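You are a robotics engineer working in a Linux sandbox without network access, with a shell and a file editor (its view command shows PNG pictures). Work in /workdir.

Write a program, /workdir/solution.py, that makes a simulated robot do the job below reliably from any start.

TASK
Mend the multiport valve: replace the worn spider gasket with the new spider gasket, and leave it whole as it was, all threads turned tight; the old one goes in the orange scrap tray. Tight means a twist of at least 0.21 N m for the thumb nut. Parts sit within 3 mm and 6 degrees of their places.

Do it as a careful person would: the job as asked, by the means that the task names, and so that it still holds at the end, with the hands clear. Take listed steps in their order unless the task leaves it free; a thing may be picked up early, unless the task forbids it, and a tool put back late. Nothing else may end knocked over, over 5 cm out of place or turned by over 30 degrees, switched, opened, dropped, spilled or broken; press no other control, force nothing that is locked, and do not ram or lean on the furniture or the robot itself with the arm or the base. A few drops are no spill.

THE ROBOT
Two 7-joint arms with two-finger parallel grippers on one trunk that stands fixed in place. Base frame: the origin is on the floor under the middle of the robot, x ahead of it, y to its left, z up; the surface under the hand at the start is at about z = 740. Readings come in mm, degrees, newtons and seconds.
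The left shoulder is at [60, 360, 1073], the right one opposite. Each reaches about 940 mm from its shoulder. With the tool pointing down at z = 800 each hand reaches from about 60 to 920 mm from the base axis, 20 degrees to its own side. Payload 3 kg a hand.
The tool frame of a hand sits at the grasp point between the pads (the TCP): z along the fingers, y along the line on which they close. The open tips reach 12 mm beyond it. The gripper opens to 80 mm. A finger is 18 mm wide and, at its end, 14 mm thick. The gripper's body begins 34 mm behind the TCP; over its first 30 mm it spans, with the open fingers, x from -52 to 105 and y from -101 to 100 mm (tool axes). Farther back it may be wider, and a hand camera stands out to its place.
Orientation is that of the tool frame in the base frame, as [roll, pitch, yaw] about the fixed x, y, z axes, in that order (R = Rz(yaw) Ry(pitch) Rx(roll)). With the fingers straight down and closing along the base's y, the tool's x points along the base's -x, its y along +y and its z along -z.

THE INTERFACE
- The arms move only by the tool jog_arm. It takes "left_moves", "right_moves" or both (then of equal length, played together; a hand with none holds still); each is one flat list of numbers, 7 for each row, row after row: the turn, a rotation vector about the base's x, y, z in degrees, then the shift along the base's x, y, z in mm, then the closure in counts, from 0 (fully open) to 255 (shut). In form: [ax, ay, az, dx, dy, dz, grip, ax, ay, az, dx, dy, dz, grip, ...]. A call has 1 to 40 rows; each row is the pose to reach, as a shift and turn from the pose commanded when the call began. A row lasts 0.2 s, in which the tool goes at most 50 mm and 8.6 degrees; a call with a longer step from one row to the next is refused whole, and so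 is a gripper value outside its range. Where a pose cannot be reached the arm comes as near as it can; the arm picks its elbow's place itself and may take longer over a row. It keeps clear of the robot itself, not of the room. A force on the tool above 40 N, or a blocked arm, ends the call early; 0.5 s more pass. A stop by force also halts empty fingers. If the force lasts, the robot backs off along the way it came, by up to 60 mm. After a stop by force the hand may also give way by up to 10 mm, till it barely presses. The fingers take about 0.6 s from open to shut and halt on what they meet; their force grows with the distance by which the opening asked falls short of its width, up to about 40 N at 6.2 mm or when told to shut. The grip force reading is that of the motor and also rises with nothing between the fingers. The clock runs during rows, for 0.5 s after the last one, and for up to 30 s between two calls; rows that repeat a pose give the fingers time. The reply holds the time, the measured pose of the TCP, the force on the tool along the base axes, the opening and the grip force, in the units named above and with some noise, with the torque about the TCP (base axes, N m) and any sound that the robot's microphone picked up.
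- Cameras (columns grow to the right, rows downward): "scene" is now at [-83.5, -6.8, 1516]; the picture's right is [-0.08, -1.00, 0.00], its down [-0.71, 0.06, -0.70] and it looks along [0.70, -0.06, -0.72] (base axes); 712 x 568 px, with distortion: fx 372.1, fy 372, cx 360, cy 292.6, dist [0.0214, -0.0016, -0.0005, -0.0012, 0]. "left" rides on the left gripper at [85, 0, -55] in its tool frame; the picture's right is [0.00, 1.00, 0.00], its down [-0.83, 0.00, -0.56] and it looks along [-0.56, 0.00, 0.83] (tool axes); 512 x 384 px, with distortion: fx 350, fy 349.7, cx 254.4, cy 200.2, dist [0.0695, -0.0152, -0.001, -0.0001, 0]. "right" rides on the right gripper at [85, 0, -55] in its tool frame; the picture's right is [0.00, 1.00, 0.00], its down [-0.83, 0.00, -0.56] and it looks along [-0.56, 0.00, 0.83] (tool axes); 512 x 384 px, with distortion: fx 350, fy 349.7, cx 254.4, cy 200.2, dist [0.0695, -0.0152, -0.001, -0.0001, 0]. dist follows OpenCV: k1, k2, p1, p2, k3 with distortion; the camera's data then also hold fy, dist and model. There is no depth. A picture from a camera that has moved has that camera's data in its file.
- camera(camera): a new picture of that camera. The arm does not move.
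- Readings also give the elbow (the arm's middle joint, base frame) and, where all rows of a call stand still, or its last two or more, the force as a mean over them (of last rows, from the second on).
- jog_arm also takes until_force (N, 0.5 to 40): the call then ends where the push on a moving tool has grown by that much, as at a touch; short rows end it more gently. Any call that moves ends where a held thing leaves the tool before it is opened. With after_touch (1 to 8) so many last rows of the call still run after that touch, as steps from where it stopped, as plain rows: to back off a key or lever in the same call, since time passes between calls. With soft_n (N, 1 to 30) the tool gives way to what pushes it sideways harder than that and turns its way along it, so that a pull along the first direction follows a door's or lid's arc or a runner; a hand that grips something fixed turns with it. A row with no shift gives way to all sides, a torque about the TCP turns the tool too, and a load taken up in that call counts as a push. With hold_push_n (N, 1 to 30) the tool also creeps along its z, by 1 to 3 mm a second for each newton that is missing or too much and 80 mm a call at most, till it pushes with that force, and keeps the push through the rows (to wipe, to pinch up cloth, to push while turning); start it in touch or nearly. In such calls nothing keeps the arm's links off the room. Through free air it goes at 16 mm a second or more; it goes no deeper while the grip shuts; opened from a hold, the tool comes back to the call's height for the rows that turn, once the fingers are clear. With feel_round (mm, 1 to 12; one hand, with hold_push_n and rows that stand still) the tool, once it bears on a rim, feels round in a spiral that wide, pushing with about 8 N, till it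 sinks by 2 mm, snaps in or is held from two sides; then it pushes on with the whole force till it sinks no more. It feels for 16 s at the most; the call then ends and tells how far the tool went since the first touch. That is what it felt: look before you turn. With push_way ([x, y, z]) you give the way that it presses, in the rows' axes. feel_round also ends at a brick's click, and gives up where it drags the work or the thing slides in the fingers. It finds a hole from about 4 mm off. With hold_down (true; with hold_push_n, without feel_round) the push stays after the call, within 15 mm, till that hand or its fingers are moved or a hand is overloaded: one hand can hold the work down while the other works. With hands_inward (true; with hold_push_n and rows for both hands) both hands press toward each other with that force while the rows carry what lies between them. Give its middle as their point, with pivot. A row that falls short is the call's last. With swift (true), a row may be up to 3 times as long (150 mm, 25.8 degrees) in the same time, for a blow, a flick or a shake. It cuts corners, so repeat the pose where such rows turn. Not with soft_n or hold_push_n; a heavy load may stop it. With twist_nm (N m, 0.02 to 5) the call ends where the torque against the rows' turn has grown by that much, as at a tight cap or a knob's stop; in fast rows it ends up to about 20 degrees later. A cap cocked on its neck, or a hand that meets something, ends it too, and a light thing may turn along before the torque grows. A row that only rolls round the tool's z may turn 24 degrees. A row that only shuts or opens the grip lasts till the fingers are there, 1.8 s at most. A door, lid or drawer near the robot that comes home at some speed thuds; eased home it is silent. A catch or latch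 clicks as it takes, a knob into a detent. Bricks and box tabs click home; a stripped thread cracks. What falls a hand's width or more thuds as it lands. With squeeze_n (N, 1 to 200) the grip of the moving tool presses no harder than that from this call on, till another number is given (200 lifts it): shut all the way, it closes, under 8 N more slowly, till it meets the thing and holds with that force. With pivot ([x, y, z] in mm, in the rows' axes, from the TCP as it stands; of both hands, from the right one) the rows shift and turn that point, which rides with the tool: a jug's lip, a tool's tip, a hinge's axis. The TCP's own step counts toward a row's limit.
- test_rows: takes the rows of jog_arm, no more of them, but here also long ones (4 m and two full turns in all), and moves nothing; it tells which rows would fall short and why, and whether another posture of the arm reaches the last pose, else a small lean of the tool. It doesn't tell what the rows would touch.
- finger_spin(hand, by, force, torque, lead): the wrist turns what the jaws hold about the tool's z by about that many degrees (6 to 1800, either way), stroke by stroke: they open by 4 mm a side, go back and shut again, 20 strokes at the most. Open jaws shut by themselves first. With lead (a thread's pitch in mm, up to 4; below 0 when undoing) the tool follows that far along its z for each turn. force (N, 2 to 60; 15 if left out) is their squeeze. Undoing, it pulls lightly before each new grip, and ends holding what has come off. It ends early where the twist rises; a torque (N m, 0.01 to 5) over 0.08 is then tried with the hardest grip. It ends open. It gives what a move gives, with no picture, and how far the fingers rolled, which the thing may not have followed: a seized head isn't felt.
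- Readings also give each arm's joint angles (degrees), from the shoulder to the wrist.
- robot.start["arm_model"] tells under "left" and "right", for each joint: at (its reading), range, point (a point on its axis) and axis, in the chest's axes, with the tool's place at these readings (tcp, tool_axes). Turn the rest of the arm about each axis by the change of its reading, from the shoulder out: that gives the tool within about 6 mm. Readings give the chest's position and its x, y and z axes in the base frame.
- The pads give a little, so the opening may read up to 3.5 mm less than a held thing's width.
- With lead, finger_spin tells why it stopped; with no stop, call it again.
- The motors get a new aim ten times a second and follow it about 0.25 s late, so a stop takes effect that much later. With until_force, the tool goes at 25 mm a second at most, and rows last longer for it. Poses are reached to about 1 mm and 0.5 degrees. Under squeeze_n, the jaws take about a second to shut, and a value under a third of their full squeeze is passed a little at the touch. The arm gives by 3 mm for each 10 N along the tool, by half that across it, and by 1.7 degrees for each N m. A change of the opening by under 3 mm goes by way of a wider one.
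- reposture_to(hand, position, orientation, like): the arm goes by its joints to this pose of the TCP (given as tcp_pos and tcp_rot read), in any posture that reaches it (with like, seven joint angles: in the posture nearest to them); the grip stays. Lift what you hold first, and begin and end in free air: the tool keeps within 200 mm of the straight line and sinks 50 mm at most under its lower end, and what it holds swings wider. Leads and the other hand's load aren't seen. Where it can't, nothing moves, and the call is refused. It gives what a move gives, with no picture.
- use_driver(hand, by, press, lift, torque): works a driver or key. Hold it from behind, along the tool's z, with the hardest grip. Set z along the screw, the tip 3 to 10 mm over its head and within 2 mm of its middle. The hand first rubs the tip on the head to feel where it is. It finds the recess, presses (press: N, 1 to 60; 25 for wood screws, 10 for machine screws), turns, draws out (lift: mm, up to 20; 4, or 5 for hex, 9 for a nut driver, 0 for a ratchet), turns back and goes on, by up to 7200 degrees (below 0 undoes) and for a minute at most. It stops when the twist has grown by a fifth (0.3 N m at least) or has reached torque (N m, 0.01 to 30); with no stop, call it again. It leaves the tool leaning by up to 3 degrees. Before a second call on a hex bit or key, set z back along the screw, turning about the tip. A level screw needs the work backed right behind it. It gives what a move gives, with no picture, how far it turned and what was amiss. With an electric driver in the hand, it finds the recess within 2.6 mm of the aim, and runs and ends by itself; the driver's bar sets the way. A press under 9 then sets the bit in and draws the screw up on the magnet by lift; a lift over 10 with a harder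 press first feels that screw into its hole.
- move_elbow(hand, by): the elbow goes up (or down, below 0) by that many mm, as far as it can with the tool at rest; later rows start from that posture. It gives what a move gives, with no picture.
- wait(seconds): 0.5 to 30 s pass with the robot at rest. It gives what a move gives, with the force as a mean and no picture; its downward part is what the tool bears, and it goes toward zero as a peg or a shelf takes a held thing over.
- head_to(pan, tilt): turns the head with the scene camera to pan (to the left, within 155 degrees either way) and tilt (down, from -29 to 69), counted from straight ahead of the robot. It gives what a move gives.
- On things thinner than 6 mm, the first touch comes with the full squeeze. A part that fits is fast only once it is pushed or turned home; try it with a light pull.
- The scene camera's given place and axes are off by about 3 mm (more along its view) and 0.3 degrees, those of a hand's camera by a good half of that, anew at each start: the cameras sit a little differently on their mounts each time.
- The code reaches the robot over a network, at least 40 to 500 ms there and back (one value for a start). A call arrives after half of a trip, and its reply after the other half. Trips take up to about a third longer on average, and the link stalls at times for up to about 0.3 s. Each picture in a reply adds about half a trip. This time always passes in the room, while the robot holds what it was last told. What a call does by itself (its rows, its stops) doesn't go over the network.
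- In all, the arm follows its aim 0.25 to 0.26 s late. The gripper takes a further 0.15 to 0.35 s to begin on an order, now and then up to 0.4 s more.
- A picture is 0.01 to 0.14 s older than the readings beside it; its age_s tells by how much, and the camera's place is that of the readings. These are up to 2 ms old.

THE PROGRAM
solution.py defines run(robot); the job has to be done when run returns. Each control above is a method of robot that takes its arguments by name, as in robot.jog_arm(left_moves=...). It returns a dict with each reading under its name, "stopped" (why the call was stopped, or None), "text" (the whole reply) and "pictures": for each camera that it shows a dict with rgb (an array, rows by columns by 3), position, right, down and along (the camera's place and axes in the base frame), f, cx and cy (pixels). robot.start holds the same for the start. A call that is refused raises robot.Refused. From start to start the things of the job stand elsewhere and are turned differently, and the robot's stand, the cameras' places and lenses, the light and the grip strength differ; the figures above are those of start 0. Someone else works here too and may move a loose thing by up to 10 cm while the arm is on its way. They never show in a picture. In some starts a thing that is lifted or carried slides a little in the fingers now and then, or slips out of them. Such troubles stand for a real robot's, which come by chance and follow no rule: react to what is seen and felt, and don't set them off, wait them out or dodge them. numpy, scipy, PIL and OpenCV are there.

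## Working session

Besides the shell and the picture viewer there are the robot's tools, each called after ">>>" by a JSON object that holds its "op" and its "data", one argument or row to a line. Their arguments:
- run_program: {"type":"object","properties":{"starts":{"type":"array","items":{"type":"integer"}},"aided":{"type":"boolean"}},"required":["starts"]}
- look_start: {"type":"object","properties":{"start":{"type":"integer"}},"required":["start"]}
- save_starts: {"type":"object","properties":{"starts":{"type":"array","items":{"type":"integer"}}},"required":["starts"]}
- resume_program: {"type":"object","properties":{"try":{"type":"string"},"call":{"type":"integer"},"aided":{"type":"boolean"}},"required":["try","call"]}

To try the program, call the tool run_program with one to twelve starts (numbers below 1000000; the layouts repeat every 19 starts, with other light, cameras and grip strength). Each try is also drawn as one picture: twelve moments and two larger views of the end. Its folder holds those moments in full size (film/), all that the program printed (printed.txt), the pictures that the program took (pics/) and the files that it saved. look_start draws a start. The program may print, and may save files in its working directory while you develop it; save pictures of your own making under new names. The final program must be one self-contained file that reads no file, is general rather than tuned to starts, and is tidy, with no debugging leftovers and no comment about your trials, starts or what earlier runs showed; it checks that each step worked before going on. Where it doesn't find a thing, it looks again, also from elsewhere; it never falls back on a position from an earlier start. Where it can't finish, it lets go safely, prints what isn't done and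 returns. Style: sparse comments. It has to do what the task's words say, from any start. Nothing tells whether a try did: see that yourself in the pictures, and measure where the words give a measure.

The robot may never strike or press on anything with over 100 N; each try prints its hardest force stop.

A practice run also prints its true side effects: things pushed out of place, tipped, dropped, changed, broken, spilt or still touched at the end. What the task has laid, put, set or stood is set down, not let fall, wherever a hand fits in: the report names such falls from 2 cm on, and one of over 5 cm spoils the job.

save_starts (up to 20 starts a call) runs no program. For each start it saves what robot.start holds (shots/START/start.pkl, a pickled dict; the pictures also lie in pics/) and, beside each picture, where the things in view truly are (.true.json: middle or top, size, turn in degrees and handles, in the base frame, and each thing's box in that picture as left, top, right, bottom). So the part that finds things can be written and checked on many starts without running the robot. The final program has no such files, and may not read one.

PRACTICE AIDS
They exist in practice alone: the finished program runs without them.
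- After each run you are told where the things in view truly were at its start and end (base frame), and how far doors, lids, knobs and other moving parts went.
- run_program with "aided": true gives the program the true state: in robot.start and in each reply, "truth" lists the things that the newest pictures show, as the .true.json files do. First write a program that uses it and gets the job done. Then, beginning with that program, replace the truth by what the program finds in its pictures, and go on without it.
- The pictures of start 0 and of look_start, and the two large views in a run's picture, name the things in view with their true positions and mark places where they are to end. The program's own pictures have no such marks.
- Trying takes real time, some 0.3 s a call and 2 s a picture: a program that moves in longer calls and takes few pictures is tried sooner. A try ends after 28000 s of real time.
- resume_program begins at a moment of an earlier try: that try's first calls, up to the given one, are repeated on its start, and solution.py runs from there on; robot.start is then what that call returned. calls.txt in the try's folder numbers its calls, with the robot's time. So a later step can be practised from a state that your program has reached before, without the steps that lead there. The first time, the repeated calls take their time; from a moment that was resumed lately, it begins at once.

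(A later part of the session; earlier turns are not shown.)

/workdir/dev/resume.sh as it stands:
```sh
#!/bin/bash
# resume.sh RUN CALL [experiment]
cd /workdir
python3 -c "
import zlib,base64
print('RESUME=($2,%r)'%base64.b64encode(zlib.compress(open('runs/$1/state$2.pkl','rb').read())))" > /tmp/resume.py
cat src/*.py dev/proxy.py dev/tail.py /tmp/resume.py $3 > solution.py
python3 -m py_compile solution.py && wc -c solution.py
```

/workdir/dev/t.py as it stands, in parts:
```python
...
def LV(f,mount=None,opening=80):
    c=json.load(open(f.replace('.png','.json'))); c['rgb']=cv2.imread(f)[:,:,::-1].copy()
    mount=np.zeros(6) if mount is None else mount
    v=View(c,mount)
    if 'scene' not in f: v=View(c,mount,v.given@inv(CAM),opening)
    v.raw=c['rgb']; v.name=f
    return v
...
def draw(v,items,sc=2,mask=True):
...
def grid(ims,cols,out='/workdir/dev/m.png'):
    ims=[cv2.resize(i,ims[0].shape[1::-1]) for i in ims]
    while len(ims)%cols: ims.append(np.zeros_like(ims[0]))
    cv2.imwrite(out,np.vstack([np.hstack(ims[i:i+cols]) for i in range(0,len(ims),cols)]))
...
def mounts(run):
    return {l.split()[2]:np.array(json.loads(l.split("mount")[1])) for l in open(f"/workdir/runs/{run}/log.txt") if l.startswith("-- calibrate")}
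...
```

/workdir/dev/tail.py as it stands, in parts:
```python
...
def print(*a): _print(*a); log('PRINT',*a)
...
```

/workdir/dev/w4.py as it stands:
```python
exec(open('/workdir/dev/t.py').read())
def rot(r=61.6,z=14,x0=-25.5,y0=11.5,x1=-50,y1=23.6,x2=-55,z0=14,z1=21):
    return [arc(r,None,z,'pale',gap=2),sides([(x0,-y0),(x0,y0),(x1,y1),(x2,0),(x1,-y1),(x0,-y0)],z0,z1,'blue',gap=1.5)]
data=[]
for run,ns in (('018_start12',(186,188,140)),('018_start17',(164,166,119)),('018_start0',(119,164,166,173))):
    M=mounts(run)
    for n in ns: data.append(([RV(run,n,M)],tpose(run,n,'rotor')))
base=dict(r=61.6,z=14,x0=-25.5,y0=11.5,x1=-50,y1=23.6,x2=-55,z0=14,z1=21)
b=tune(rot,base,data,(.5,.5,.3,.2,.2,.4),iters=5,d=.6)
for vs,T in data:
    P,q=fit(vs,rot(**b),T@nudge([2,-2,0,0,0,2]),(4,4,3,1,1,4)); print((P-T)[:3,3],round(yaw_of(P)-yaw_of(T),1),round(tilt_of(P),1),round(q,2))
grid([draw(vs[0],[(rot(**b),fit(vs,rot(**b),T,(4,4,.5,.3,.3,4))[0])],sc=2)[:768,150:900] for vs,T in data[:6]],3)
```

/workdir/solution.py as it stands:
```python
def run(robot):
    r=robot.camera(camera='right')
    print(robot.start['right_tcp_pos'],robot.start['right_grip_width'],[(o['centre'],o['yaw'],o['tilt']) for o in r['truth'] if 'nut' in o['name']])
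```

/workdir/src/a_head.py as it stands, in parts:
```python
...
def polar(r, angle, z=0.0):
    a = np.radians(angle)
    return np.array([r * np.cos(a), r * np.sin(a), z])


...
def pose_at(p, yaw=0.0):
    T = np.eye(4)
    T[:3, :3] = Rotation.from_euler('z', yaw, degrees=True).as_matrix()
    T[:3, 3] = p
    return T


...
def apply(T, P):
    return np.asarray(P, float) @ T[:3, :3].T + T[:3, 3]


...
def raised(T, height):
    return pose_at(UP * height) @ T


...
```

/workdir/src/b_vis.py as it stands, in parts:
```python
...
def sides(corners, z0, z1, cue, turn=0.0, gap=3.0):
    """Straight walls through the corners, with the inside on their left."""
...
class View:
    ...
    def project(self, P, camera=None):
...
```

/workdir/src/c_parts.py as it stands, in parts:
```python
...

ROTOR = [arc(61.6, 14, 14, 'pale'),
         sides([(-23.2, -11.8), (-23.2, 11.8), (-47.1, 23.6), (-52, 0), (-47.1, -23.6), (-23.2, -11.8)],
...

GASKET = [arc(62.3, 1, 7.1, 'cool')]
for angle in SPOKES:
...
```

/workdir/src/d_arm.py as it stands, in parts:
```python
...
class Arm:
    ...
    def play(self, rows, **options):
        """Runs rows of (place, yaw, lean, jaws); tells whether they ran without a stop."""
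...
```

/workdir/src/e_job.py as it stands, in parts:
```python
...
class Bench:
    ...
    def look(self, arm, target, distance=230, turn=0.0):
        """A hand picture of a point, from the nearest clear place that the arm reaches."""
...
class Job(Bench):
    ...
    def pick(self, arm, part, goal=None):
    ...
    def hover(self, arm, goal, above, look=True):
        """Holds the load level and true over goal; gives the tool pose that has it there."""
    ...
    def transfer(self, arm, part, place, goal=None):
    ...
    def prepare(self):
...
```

View /workdir/dev/m.png

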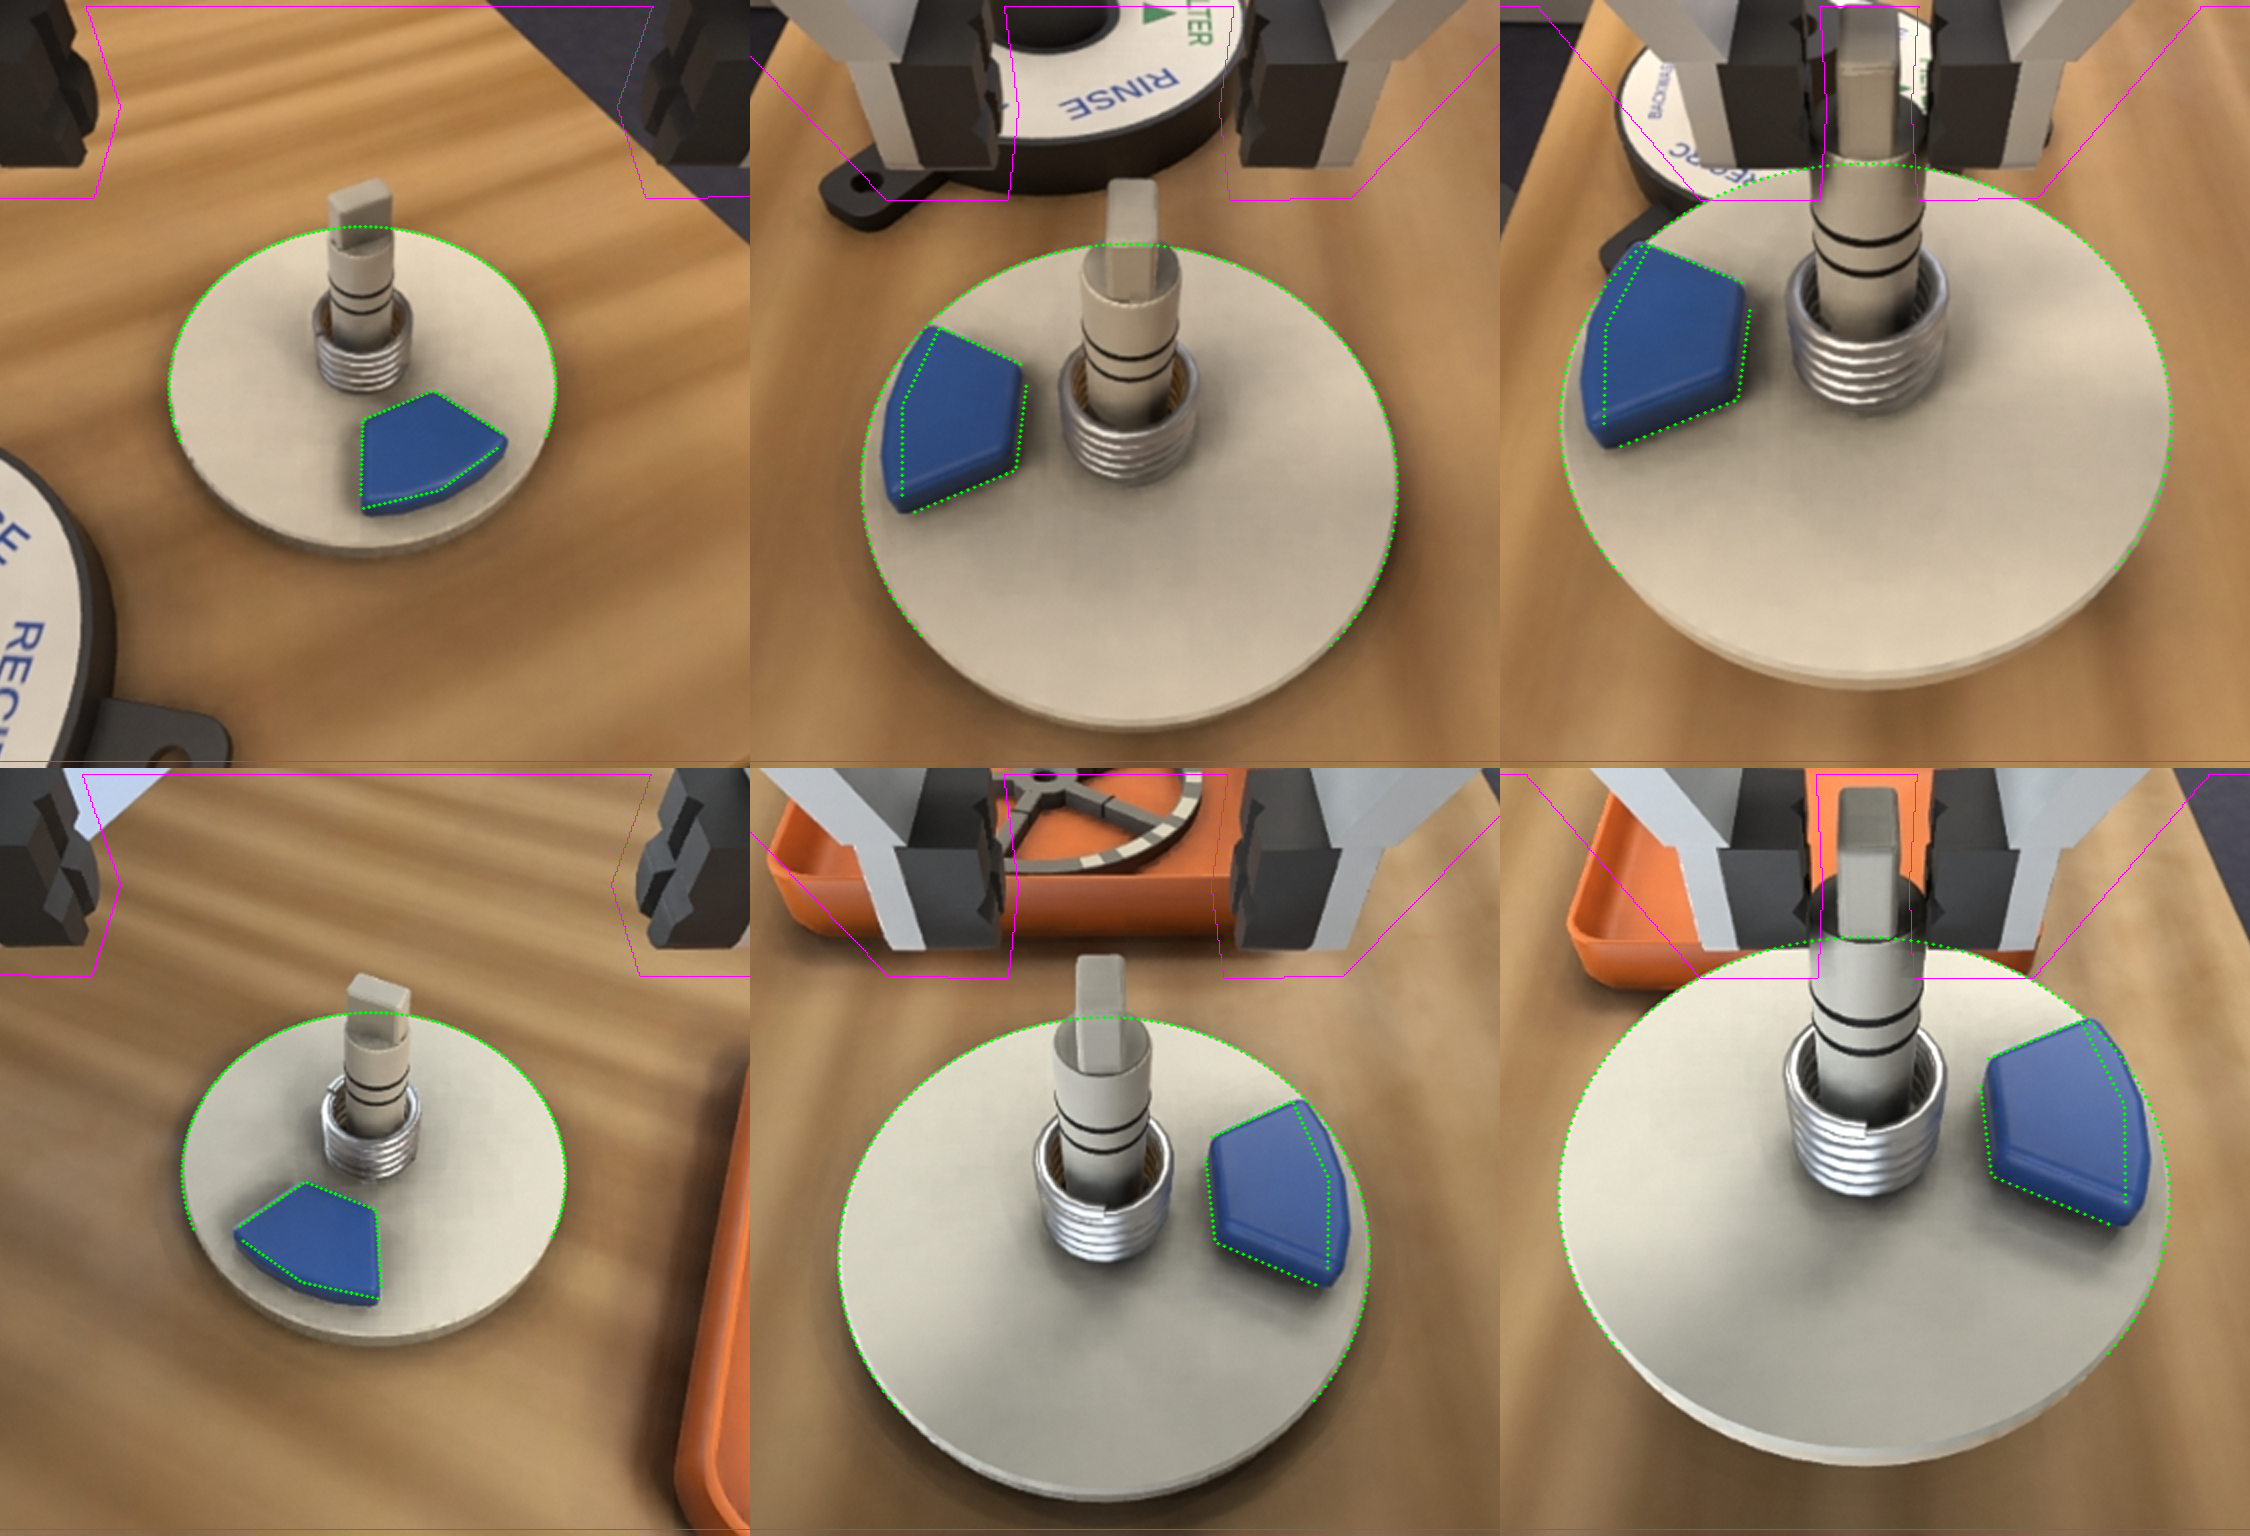

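```bash
cd /workdir && python3 - <<'E'
s=open('dev/w4.py').read()
s=s.replace("def rot(r=61.6,z=14,x0=-25.5,y0=11.5,x1=-50,y1=23.6,x2=-55,z0=14,z1=21):","def rot(r,z,x0,y0,x1,y1,x2,z0,z1):")
s=s.replace("sides([(x0,-y0),(x0,y0),(x1,y1),(x2,0),(x1,-y1),(x0,-y0)],z0,z1,'blue',gap=1.5)","sides([(x1,-y1),(x0,-y0),(x0,y0),(x1,y1)],z0,z1,'blue',gap=1.5),arc(x2,z0,z1,'blue',span=(157,203),gap=1.5)")
s=s.replace("base=dict(r=61.6,z=14,x0=-25.5,y0=11.5,x1=-50,y1=23.6,x2=-55,z0=14,z1=21)","base=dict(r=62.8,z=12.2,x0=-25.5,y0=11.9,x1=-47.4,y1=22.9,x2=55.5,z0=14.5,z1=22.5)").replace("d=.6)","d=.4,skip=('x1',))")
open('dev/w4.py','w').write(s)
E
python3 dev/w4.py; grep CHECKPOINT runs/018_start{12,17}/log.txt | tail -12; sed -n '/== seat thumb nut 2/,/CHECKPOINT 12/p' runs/018_start0/log.txt | cut -c1-190
```

```text
{'r': 62.8, 'z': 11.99, 'x0': -25.57, 'y0': 11.86, 'x1': -47.4, 'y1': 22.86, 'x2': 55.5, 'z0': 14.49, 'z1': 22.56} 0.18
{'r': 62.86, 'z': 11.9, 'x0': -25.58, 'y0': 11.85, 'x1': -47.4, 'y1': 22.84, 'x2': 55.51, 'z0': 14.48, 'z1': 22.59} 0.178
{'r': 62.9, 'z': 11.84, 'x0': -25.59, 'y0': 11.85, 'x1': -47.4, 'y1': 22.82, 'x2': 55.51, 'z0': 14.46, 'z1': 22.6} 0.177
{'r': 62.93, 'z': 11.81, 'x0': -25.6, 'y0': 11.85, 'x1': -47.4, 'y1': 22.81, 'x2': 55.52, 'z0': 14.44, 'z1': 22.62} 0.177
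{'r': 62.95, 'z': 11.79, 'x0': -25.62, 'y0': 11.85, 'x1': -47.4, 'y1': 22.8, 'x2': 55.53, 'z0': 14.42, 'z1': 22.63} 0.177
[ 0.57  0.96 -0.36] -0.1 0.2 0.95
[0.24 0.85 0.09] -0.2 0.2 0.9
[ 0.14  0.44 -0.31] -0.2 0.2 0.86
[-0.06 -0.07 -0.14] 0.3 0.3 0.94
[-0.01  0.13  0.2 ] -0.2 0.1 0.95
[0.04 0.36 0.92] -0.2 0.4 0.9
[ 0.26 -0.5  -0.05] -0.2 0.3 0.92
[ 1.09 -0.17 -0.34] -0.3 0.1 0.95
[ 0.74 -0.12 -0.14] -0.3 0.0 0.9
[-0.01 -1.03  0.74] 0.3 0.3 0.89
runs/018_start12/log.txt:== CHECKPOINT 6 call 145
runs/018_start12/log.txt:== CHECKPOINT 7 call 162
runs/018_start12/log.txt:== CHECKPOINT 8 call 184
runs/018_start17/log.txt:== CHECKPOINT 0 call 26
runs/018_start17/log.txt:== CHECKPOINT 1 call 38
runs/018_start17/log.txt:== CHECKPOINT 2 call 58
runs/018_start17/log.txt:== CHECKPOINT 3 call 79
runs/018_start17/log.txt:== CHECKPOINT 4 call 101
runs/018_start17/log.txt:== CHECKPOINT 5 call 113
runs/018_start17/log.txt:== CHECKPOINT 6 call 124
runs/018_start17/log.txt:== CHECKPOINT 7 call 140
runs/018_start17/log.txt:== CHECKPOINT 8 call 161
== seat thumb nut 2
#261 701.5 jog right_m=23 p[628.1 -34.4 887.1] r[-179.8 0.1 -150.2] F[0.4 0.3 -0.4] Mz-0.02 w29.0 g40.3 j7 15.6
#262 701.5 cam camera=right
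-- regard thumb nut 2 slide [ 0.64 -0.5  -1.09] [ 0.04 -0.42  0.  ] q [0.88 0.8  0.86 0.86 0.8  0.89 0.81]  | est-true [ 0.86 -0.14  1.19] dyaw -3.2 true [627.0, -35.0, 880.0] yaw 33.0 tilt 
#263 703.0 jog right_m=2 p[628.1 -34.2 876.4] r[179.9 -0.4 -149.7] F[0.4 -0.4 -0.7] Mz-0.02 w29.0 g39.8 j7 15.2
#264 704.8 jog right_m=7,until_f=5 p[627.9 -34.2 867.8] r[179.9 -0.3 -149.7] F[-0.1 0.0 -0.5] Mz0.02 w29.0 g40.5 j7 15.4
     >> stopped in row 6 (right hand): the force on the tool changed by as much as was asked; the commanded pose now lies on the row's line, as far along as the tool got
-- sink thumb nut 2 True off [-0.07  0.09  1.6 ]
#265 706.1 jog right_m=1 p[628.8 -34.2 867.5] r[179.9 -0.3 -149.7] F[-0.7 0.8 -0.6] Mz0.0 w41.2 g0.0 j7 15.3
== screw thumb nut 2
#266 707.0 jog right_m=1 p[628.8 -35.4 867.6] r[179.9 -0.3 -149.7] F[0.5 -0.1 0.3] Mz0.0 w41.2 g0.2 j7 15.3
#267 708.0 jog right_m=2 p[627.2 -34.0 867.4] r[-179.8 0.1 -149.7] F[-0.3 0.5 1.6] Mz0.04 w41.2 g0.0 j7 15.8
#268 709.0 jog right_m=2 p[627.2 -35.8 867.2] r[-179.8 0.1 -149.7] F[-0.2 -0.4 -0.1] Mz0.0 w41.2 g0.2 j7 15.7
#269 712.7 jog right_m=11 p[626.5 -35.3 866.4] r[-179.8 -0.1 44.8] F[-2.2 2.1 0.2] Mz0.01 w28.5 g40.4 j7 -164.2
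#270 715.9 jog right_m=13,twist_n=0.38 p[627.5 -35.5 865.3] r[-179.8 0.1 106.6] F[-1.4 1.0 -0.6] Mz-0.01 w28.5 g40.1 j7 109.1
#271 720.7 jog right_m=15 p[626.4 -35.6 866.3] r[-179.8 -0.2 44.8] F[-1.9 1.8 0.6] Mz0.0 w28.5 g39.9 j7 -164.2
#272 724.9 jog right_m=13,twist_n=0.38 p[627.4 -35.7 865.3] r[-179.8 0.1 106.6] F[-0.2 0.3 0.1] Mz-0.02 w28.5 g39.8 j7 109.7
#273 729.5 jog right_m=15 p[626.7 -35.2 867.9] r[-179.9 0.0 44.7] F[-2.1 2.2 1.3] Mz0.02 w28.9 g39.5 j7 -164.1
#274 732.8 jog right_m=13,twist_n=0.38 p[627.5 -35.2 867.2] r[-180.0 0.1 106.5] F[0.6 3.7 -0.1] Mz-0.01 w28.5 g40.1 j7 109.6
#275 737.4 jog right_m=15 p[626.4 -35.3 867.9] r[-179.6 0.0 44.8] F[-1.7 2.1 -0.1] Mz0.01 w28.1 g39.8 j7 -164.6
#276 740.6 jog right_m=13,twist_n=0.38 p[627.4 -35.7 866.8] r[-180.0 0.0 106.2] F[0.9 3.4 -0.5] Mz-0.03 w28.1 g40.3 j7 110.0
#277 745.9 jog right_m=15 p[626.6 -35.5 867.6] r[-180.0 0.0 44.8] F[-2.2 2.6 0.2] Mz-0.01 w28.2 g39.6 j7 -164.4
#278 749.1 jog right_m=13,twist_n=0.38 p[627.5 -35.5 866.5] r[180.0 0.1 106.6] F[-4.8 0.8 2.0] Mz0.02 w28.2 g39.7 j7 109.8
#279 754.7 jog right_m=15 p[626.8 -35.0 868.2] r[-179.9 0.0 44.9] F[-2.5 2.9 0.2] Mz0.02 w28.7 g39.9 j7 -164.3
#280 758.0 jog right_m=13,twist_n=0.38 p[627.5 -35.3 867.3] r[179.9 -0.2 106.4] F[0.3 2.3 -0.1] Mz-0.02 w28.1 g39.8 j7 109.5
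#281 762.8 jog right_m=15 p[626.3 -35.3 867.9] r[179.9 0.0 44.8] F[-1.7 1.3 -0.4] Mz0.07 w28.7 g39.8 j7 -164.4
#282 769.1 jog right_m=25,twist_n=0.38 p[627.5 -35.6 866.9] r[179.9 0.0 106.7] F[-2.2 -0.5 3.0] Mz-0.02 w28.7 g39.6 j7 109.9
#283 773.8 jog right_m=15 p[626.1 -35.7 867.3] r[-179.6 0.1 44.9] F[-2.2 2.0 0.0] Mz0.03 w28.8 g40.3 j7 -164.5
#284 776.2 jog right_m=25,twist_n=0.38 p[627.5 -35.3 867.4] r[-180.0 0.0 -48.0] F[2.5 -3.0 -0.4] Mz-0.02 w28.4 g39.9 j7 -77.3
     >> stopped in row 10 (right hand): the torque grew by the amount asked; the commanded pose is now the measured one
#285 779.3 jog right_m=7 p[627.6 -34.4 867.0] r[-179.9 0.1 44.8] F[1.8 -1.0 -0.4] Mz0.06 w28.4 g39.8 j7 -164.8
#286 780.3 jog right_m=20,twist_n=0.38 p[627.7 -34.3 866.9] r[-180.0 0.1 44.2] F[1.0 0.8 0.1] Mz-0.06 w28.1 g39.8 j7 -164.2
     >> stopped in row 2 (right hand): the torque grew by the amount asked; the commanded pose is now the measured one
#287 782.6 jog right_m=3 p[627.7 -34.3 866.9] r[-180.0 0.2 45.2] F[-0.5 0.3 -0.2] Mz0.04 w28.2 g40.0 j7 -165.2
#288 783.7 jog right_m=21,twist_n=0.38 p[627.8 -34.2 867.0] r[180.0 0.1 44.5] F[-1.1 0.5 0.8] Mz-0.04 w28.2 g39.8 j7 -164.6
     >> stopped in row 2 (right hand): the torque grew by the amount asked; the commanded pose is now the measured one
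#289 785.6 jog right_m=1 p[627.6 -34.2 865.8] r[180.0 0.1 45.1] F[-0.1 0.3 0.1] Mz-0.02 w41.0 g0.1 j7 -165.1
#290 787.0 jog right_m=4 p[627.7 -34.5 897.8] r[180.0 0.1 45.1] F[0.2 0.1 0.9] Mz0.02 w41.0 g0.2 j7 -166.2
== CHECKPOINT 12 call 290
```

```bash
cd /workdir && python3 - <<'E'
s=open('src/c_parts.py').read()
old=s[s.index('ROTOR = ['):s.index('GASKET = [')]
s=s.replace(old,"""ROTOR = [arc(62.9, None, 11.8, 'pale', gap=2), arc(55.5, 14.4, 22.6, 'blue', span=(157, 203), gap=1.5),
         sides([(-47.4, -22.8), (-25.6, -11.9), (-25.6, 11.9), (-47.4, 22.8)], 14.4, 22.6, 'blue', gap=1.5)]

""")
open('src/c_parts.py','w').write(s)
E
grep -h '"thumb nut"' runs/017_start0/truth.txt runs/017_start2/truth.txt | python3 -c "
import sys,json
seen=set()
for l in sys.stdin:
    for o in json.loads(l)['truth']:
        if 'nut' in o['name'] and o['tilt']>5: seen.add((tuple(o['centre']),o['tilt'],tuple(o['foot_top_z'])))
print(seen)"
cat > dev/x2.py <<'E'

def around(job,arm,h=80):
    for turn in (0,75,-75):
        job.look(arm,apply(job.valve,(0,0,h)),230,turn)
def fumble(job,arm,part,offset,way):
    """release while passing over the valve"""
    above=part.entry+10
    job.hover(arm,pose_at(np.array(way)*170)@part.seat,above,look=False)
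    rows=arm.leg([],arm.p-np.array(way)*(170-offset+37),step=30)
    rows[-2:]=[(p,y,l,part.width+14) for p,y,l,_ in rows[-2:]]
    arm.load=None; arm.play(rows+[rows[-1]]*2); part.pose=raised(part.seat,above)
    arm.go(arm.p+UP*40,jaws=60)
def work(job):
    job.prepare(); a=job.main; job.done=0
    around(job,a)
    job.transfer(job.left,job.worn,job.scrap)
    around(job,a)
    job.pick(job.right,job.new,job.new.seat)
    fumble(job,a,job.new,30,(0,-1,0))
    around(job,a)
Job.work=work
E
dev/resume.sh 018_start0 123 dev/x2.py
```

```text
{((847.0, -46.0, 753.0), 74, (731.0, 775.0)), ((805.0, -98.0, 856.0), 44, (832.0, 881.0)), ((847.0, -48.0, 753.0), 74, (732.0, 774.0)), ((595.0, -242.0, 754.0), 90, (736.0, 773.0))}
123920 solution.py
```

>>> {"op": "resume_program", "data": {
  "try": "018_start0",
  "call": 123,
  "aided": true
}}

```text
start 0: the program ran to its end; ended at 492 s after 50 calls; force stops 0; side effects: none; picture: runs/020_start0/film.png
truly, at the start (base frame, mm): new spider gasket middle [660.0, -496.0, 763.0], turned -120.0 degrees; valve cover middle [696.0, -110.0, 851.0], turned -90.0 degrees; valve handle middle [644.0, -110.0, 887.0], turned -90.0 degrees; thumb nut middle [772.0, -110.0, 853.0], turned -90.0 degrees; thumb nut middle [627.0, -35.0, 853.0], turned -90.0 degrees; thumb nut middle [627.0, -185.0, 853.0], turned -90.0 degrees; scrap top [700.0, 290.0, 744.0], turned -90.0 degrees; orange scrap tray middle [700.0, 290.0, 752.0], turned -90.0 degrees; gasket board middle [660.0, -496.0, 750.0], turned -120.0 degrees
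truly, at the end (base frame, mm): new spider gasket middle [682.0, -150.0, 831.0], turned -160.0 degrees; valve rotor middle [621.0, -298.0, 782.0], turned -90.0 degrees; coil spring middle [621.0, -298.0, 764.0], turned -90.0 degrees; valve cover middle [766.0, -710.0, 763.0], turned -90.0 degrees; valve handle middle [636.0, 85.0, 752.0], turned -45.0 degrees; thumb nut middle [740.0, -299.0, 757.0], turned -108.0 degrees; thumb nut middle [760.0, -371.0, 757.0], turned -87.0 degrees; thumb nut middle [579.0, 130.0, 757.0], turned -46.0 degrees; worn spider gasket middle [702.0, 289.0, 747.0], turned 54.0 degrees; scrap top [700.0, 290.0, 744.0], turned -90.0 degrees; leaflet middle [966.0, -153.0, 873.0], turned -92.0 degrees; orange scrap tray middle [700.0, 290.0, 752.0], turned -90.0 degrees
```

```bash
cd /workdir; ls runs/020_start0/pics; grep -c . runs/020_start0/calls.txt; grep ' cam ' runs/020_start0/log.txt; python3 - <<'E'
import cv2,glob,numpy as np
fs=sorted(glob.glob('/workdir/runs/020_start0/pics/*right.png'))
fs=[f for f in fs if '/000' not in f]
fs=fs[:6]+fs[-3:]
ims=[cv2.resize((255*(cv2.imread(f)/255.)**.7).astype(np.uint8)[::-1,::-1][30:350,90:430],None,fx=1.8,fy=1.8,interpolation=cv2.INTER_CUBIC) for f in fs]
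cv2.imwrite('/workdir/dev/m.png',np.vstack([np.hstack(ims[i:i+3]) for i in (0,3,6)]))
E
```

```text
162_right.json
162_right.png
164_right.json
164_right.png
166_right.json
166_right.png
176_left.json
176_left.png
178_left.json
178_left.png
186_left.json
186_left.png
189_right.json
189_right.png
191_right.json
191_right.png
193_right.json
193_right.png
195_right.json
195_right.png
197_right.json
197_right.png
209_right.json
209_right.png
211_right.json
211_right.png
213_right.json
213_right.png
173
#125 397.8 cam camera=right
#127 401.1 cam camera=right
#129 406.1 cam camera=right
#138 426.0 cam camera=left
#140 430.8 cam camera=left
#147 444.5 cam camera=left
#150 452.0 cam camera=right
#152 455.2 cam camera=right
#154 460.2 cam camera=right
#156 463.4 cam camera=right
#158 466.5 cam camera=right
#169 483.7 cam camera=right
#171 487.0 cam camera=right
#173 492.0 cam camera=right
```

View /workdir/dev/m.png

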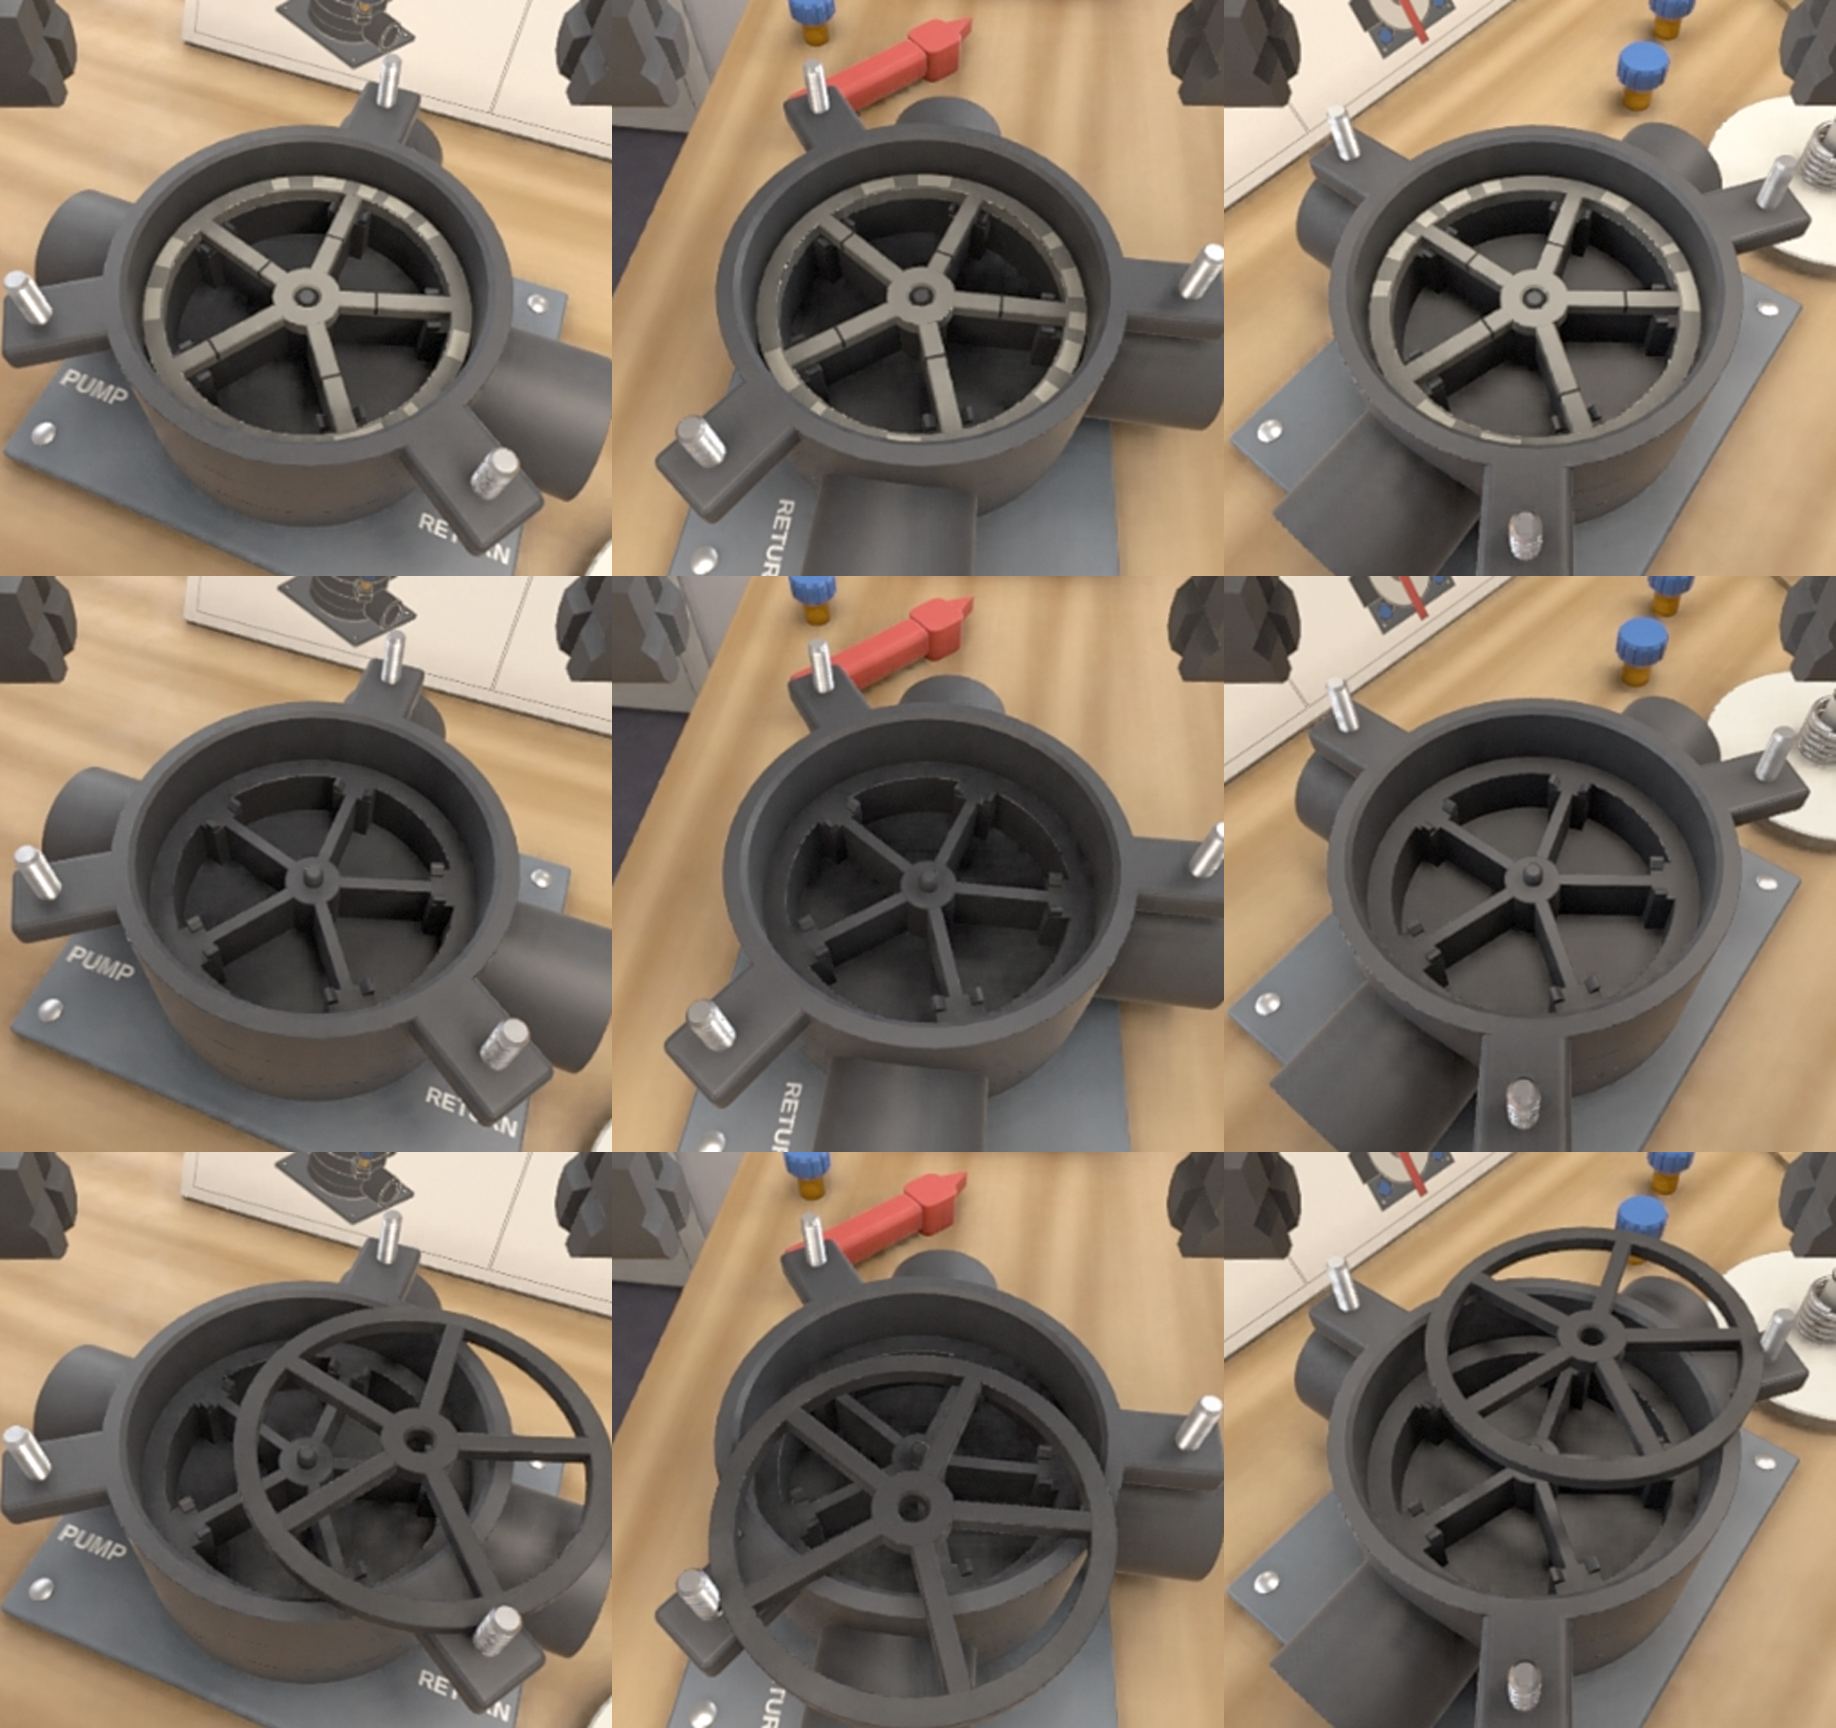

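```bash
cd /workdir && cat > dev/w5.py <<'E'
exec(open('/workdir/dev/t.py').read())
M=mounts('018_start0'); V=pose_at([680.46,-110.39,740.29])
ims=[]
for n in (189,191,193):
    v=LV(f'/workdir/runs/020_start0/pics/{n}_right.png',M['right']); v.raw=(255*(v.raw/255.)**.6).astype(np.uint8)
    im=draw(v,[],sc=2.4,mask=False)[::-1,::-1].copy()
    def pl(P,c):
        for u in v.project(apply(V,P)): cv2.circle(im,tuple(np.round((u+.5)*2.4-.5).astype(int).tolist()),1,c,-1)
    t=np.linspace(0,360,120)
    for a in (90,-90,0):
        R=pose_at(0,a); pl(apply(R,np.c_[np.full(120,112),25*np.cos(np.radians(t)),36+25*np.sin(np.radians(t))]),(0,255,0))
    s=np.linspace(-1,1,80)
    for a in range(0,360,90): pl(apply(pose_at(0,a),np.c_[np.full(80,88),88*s,np.full(80,6)]),(0,255,255))
    pl(np.array([polar(73,a,88) for a in t]),(0,0,255)); pl(np.array([polar(66,a,88) for a in t]),(0,0,255))
    for a in NUT_ANGLES:
        for z in (88,76): pl(apply(pose_at(0,a),np.c_[np.full(80,105),13*s,np.full(80,z)]),(255,0,255))
    ims.append(im[::-1,::-1][60:900,100:1150])
grid(ims,2)
E
python3 dev/w5.py
```

```text
(no output)
```

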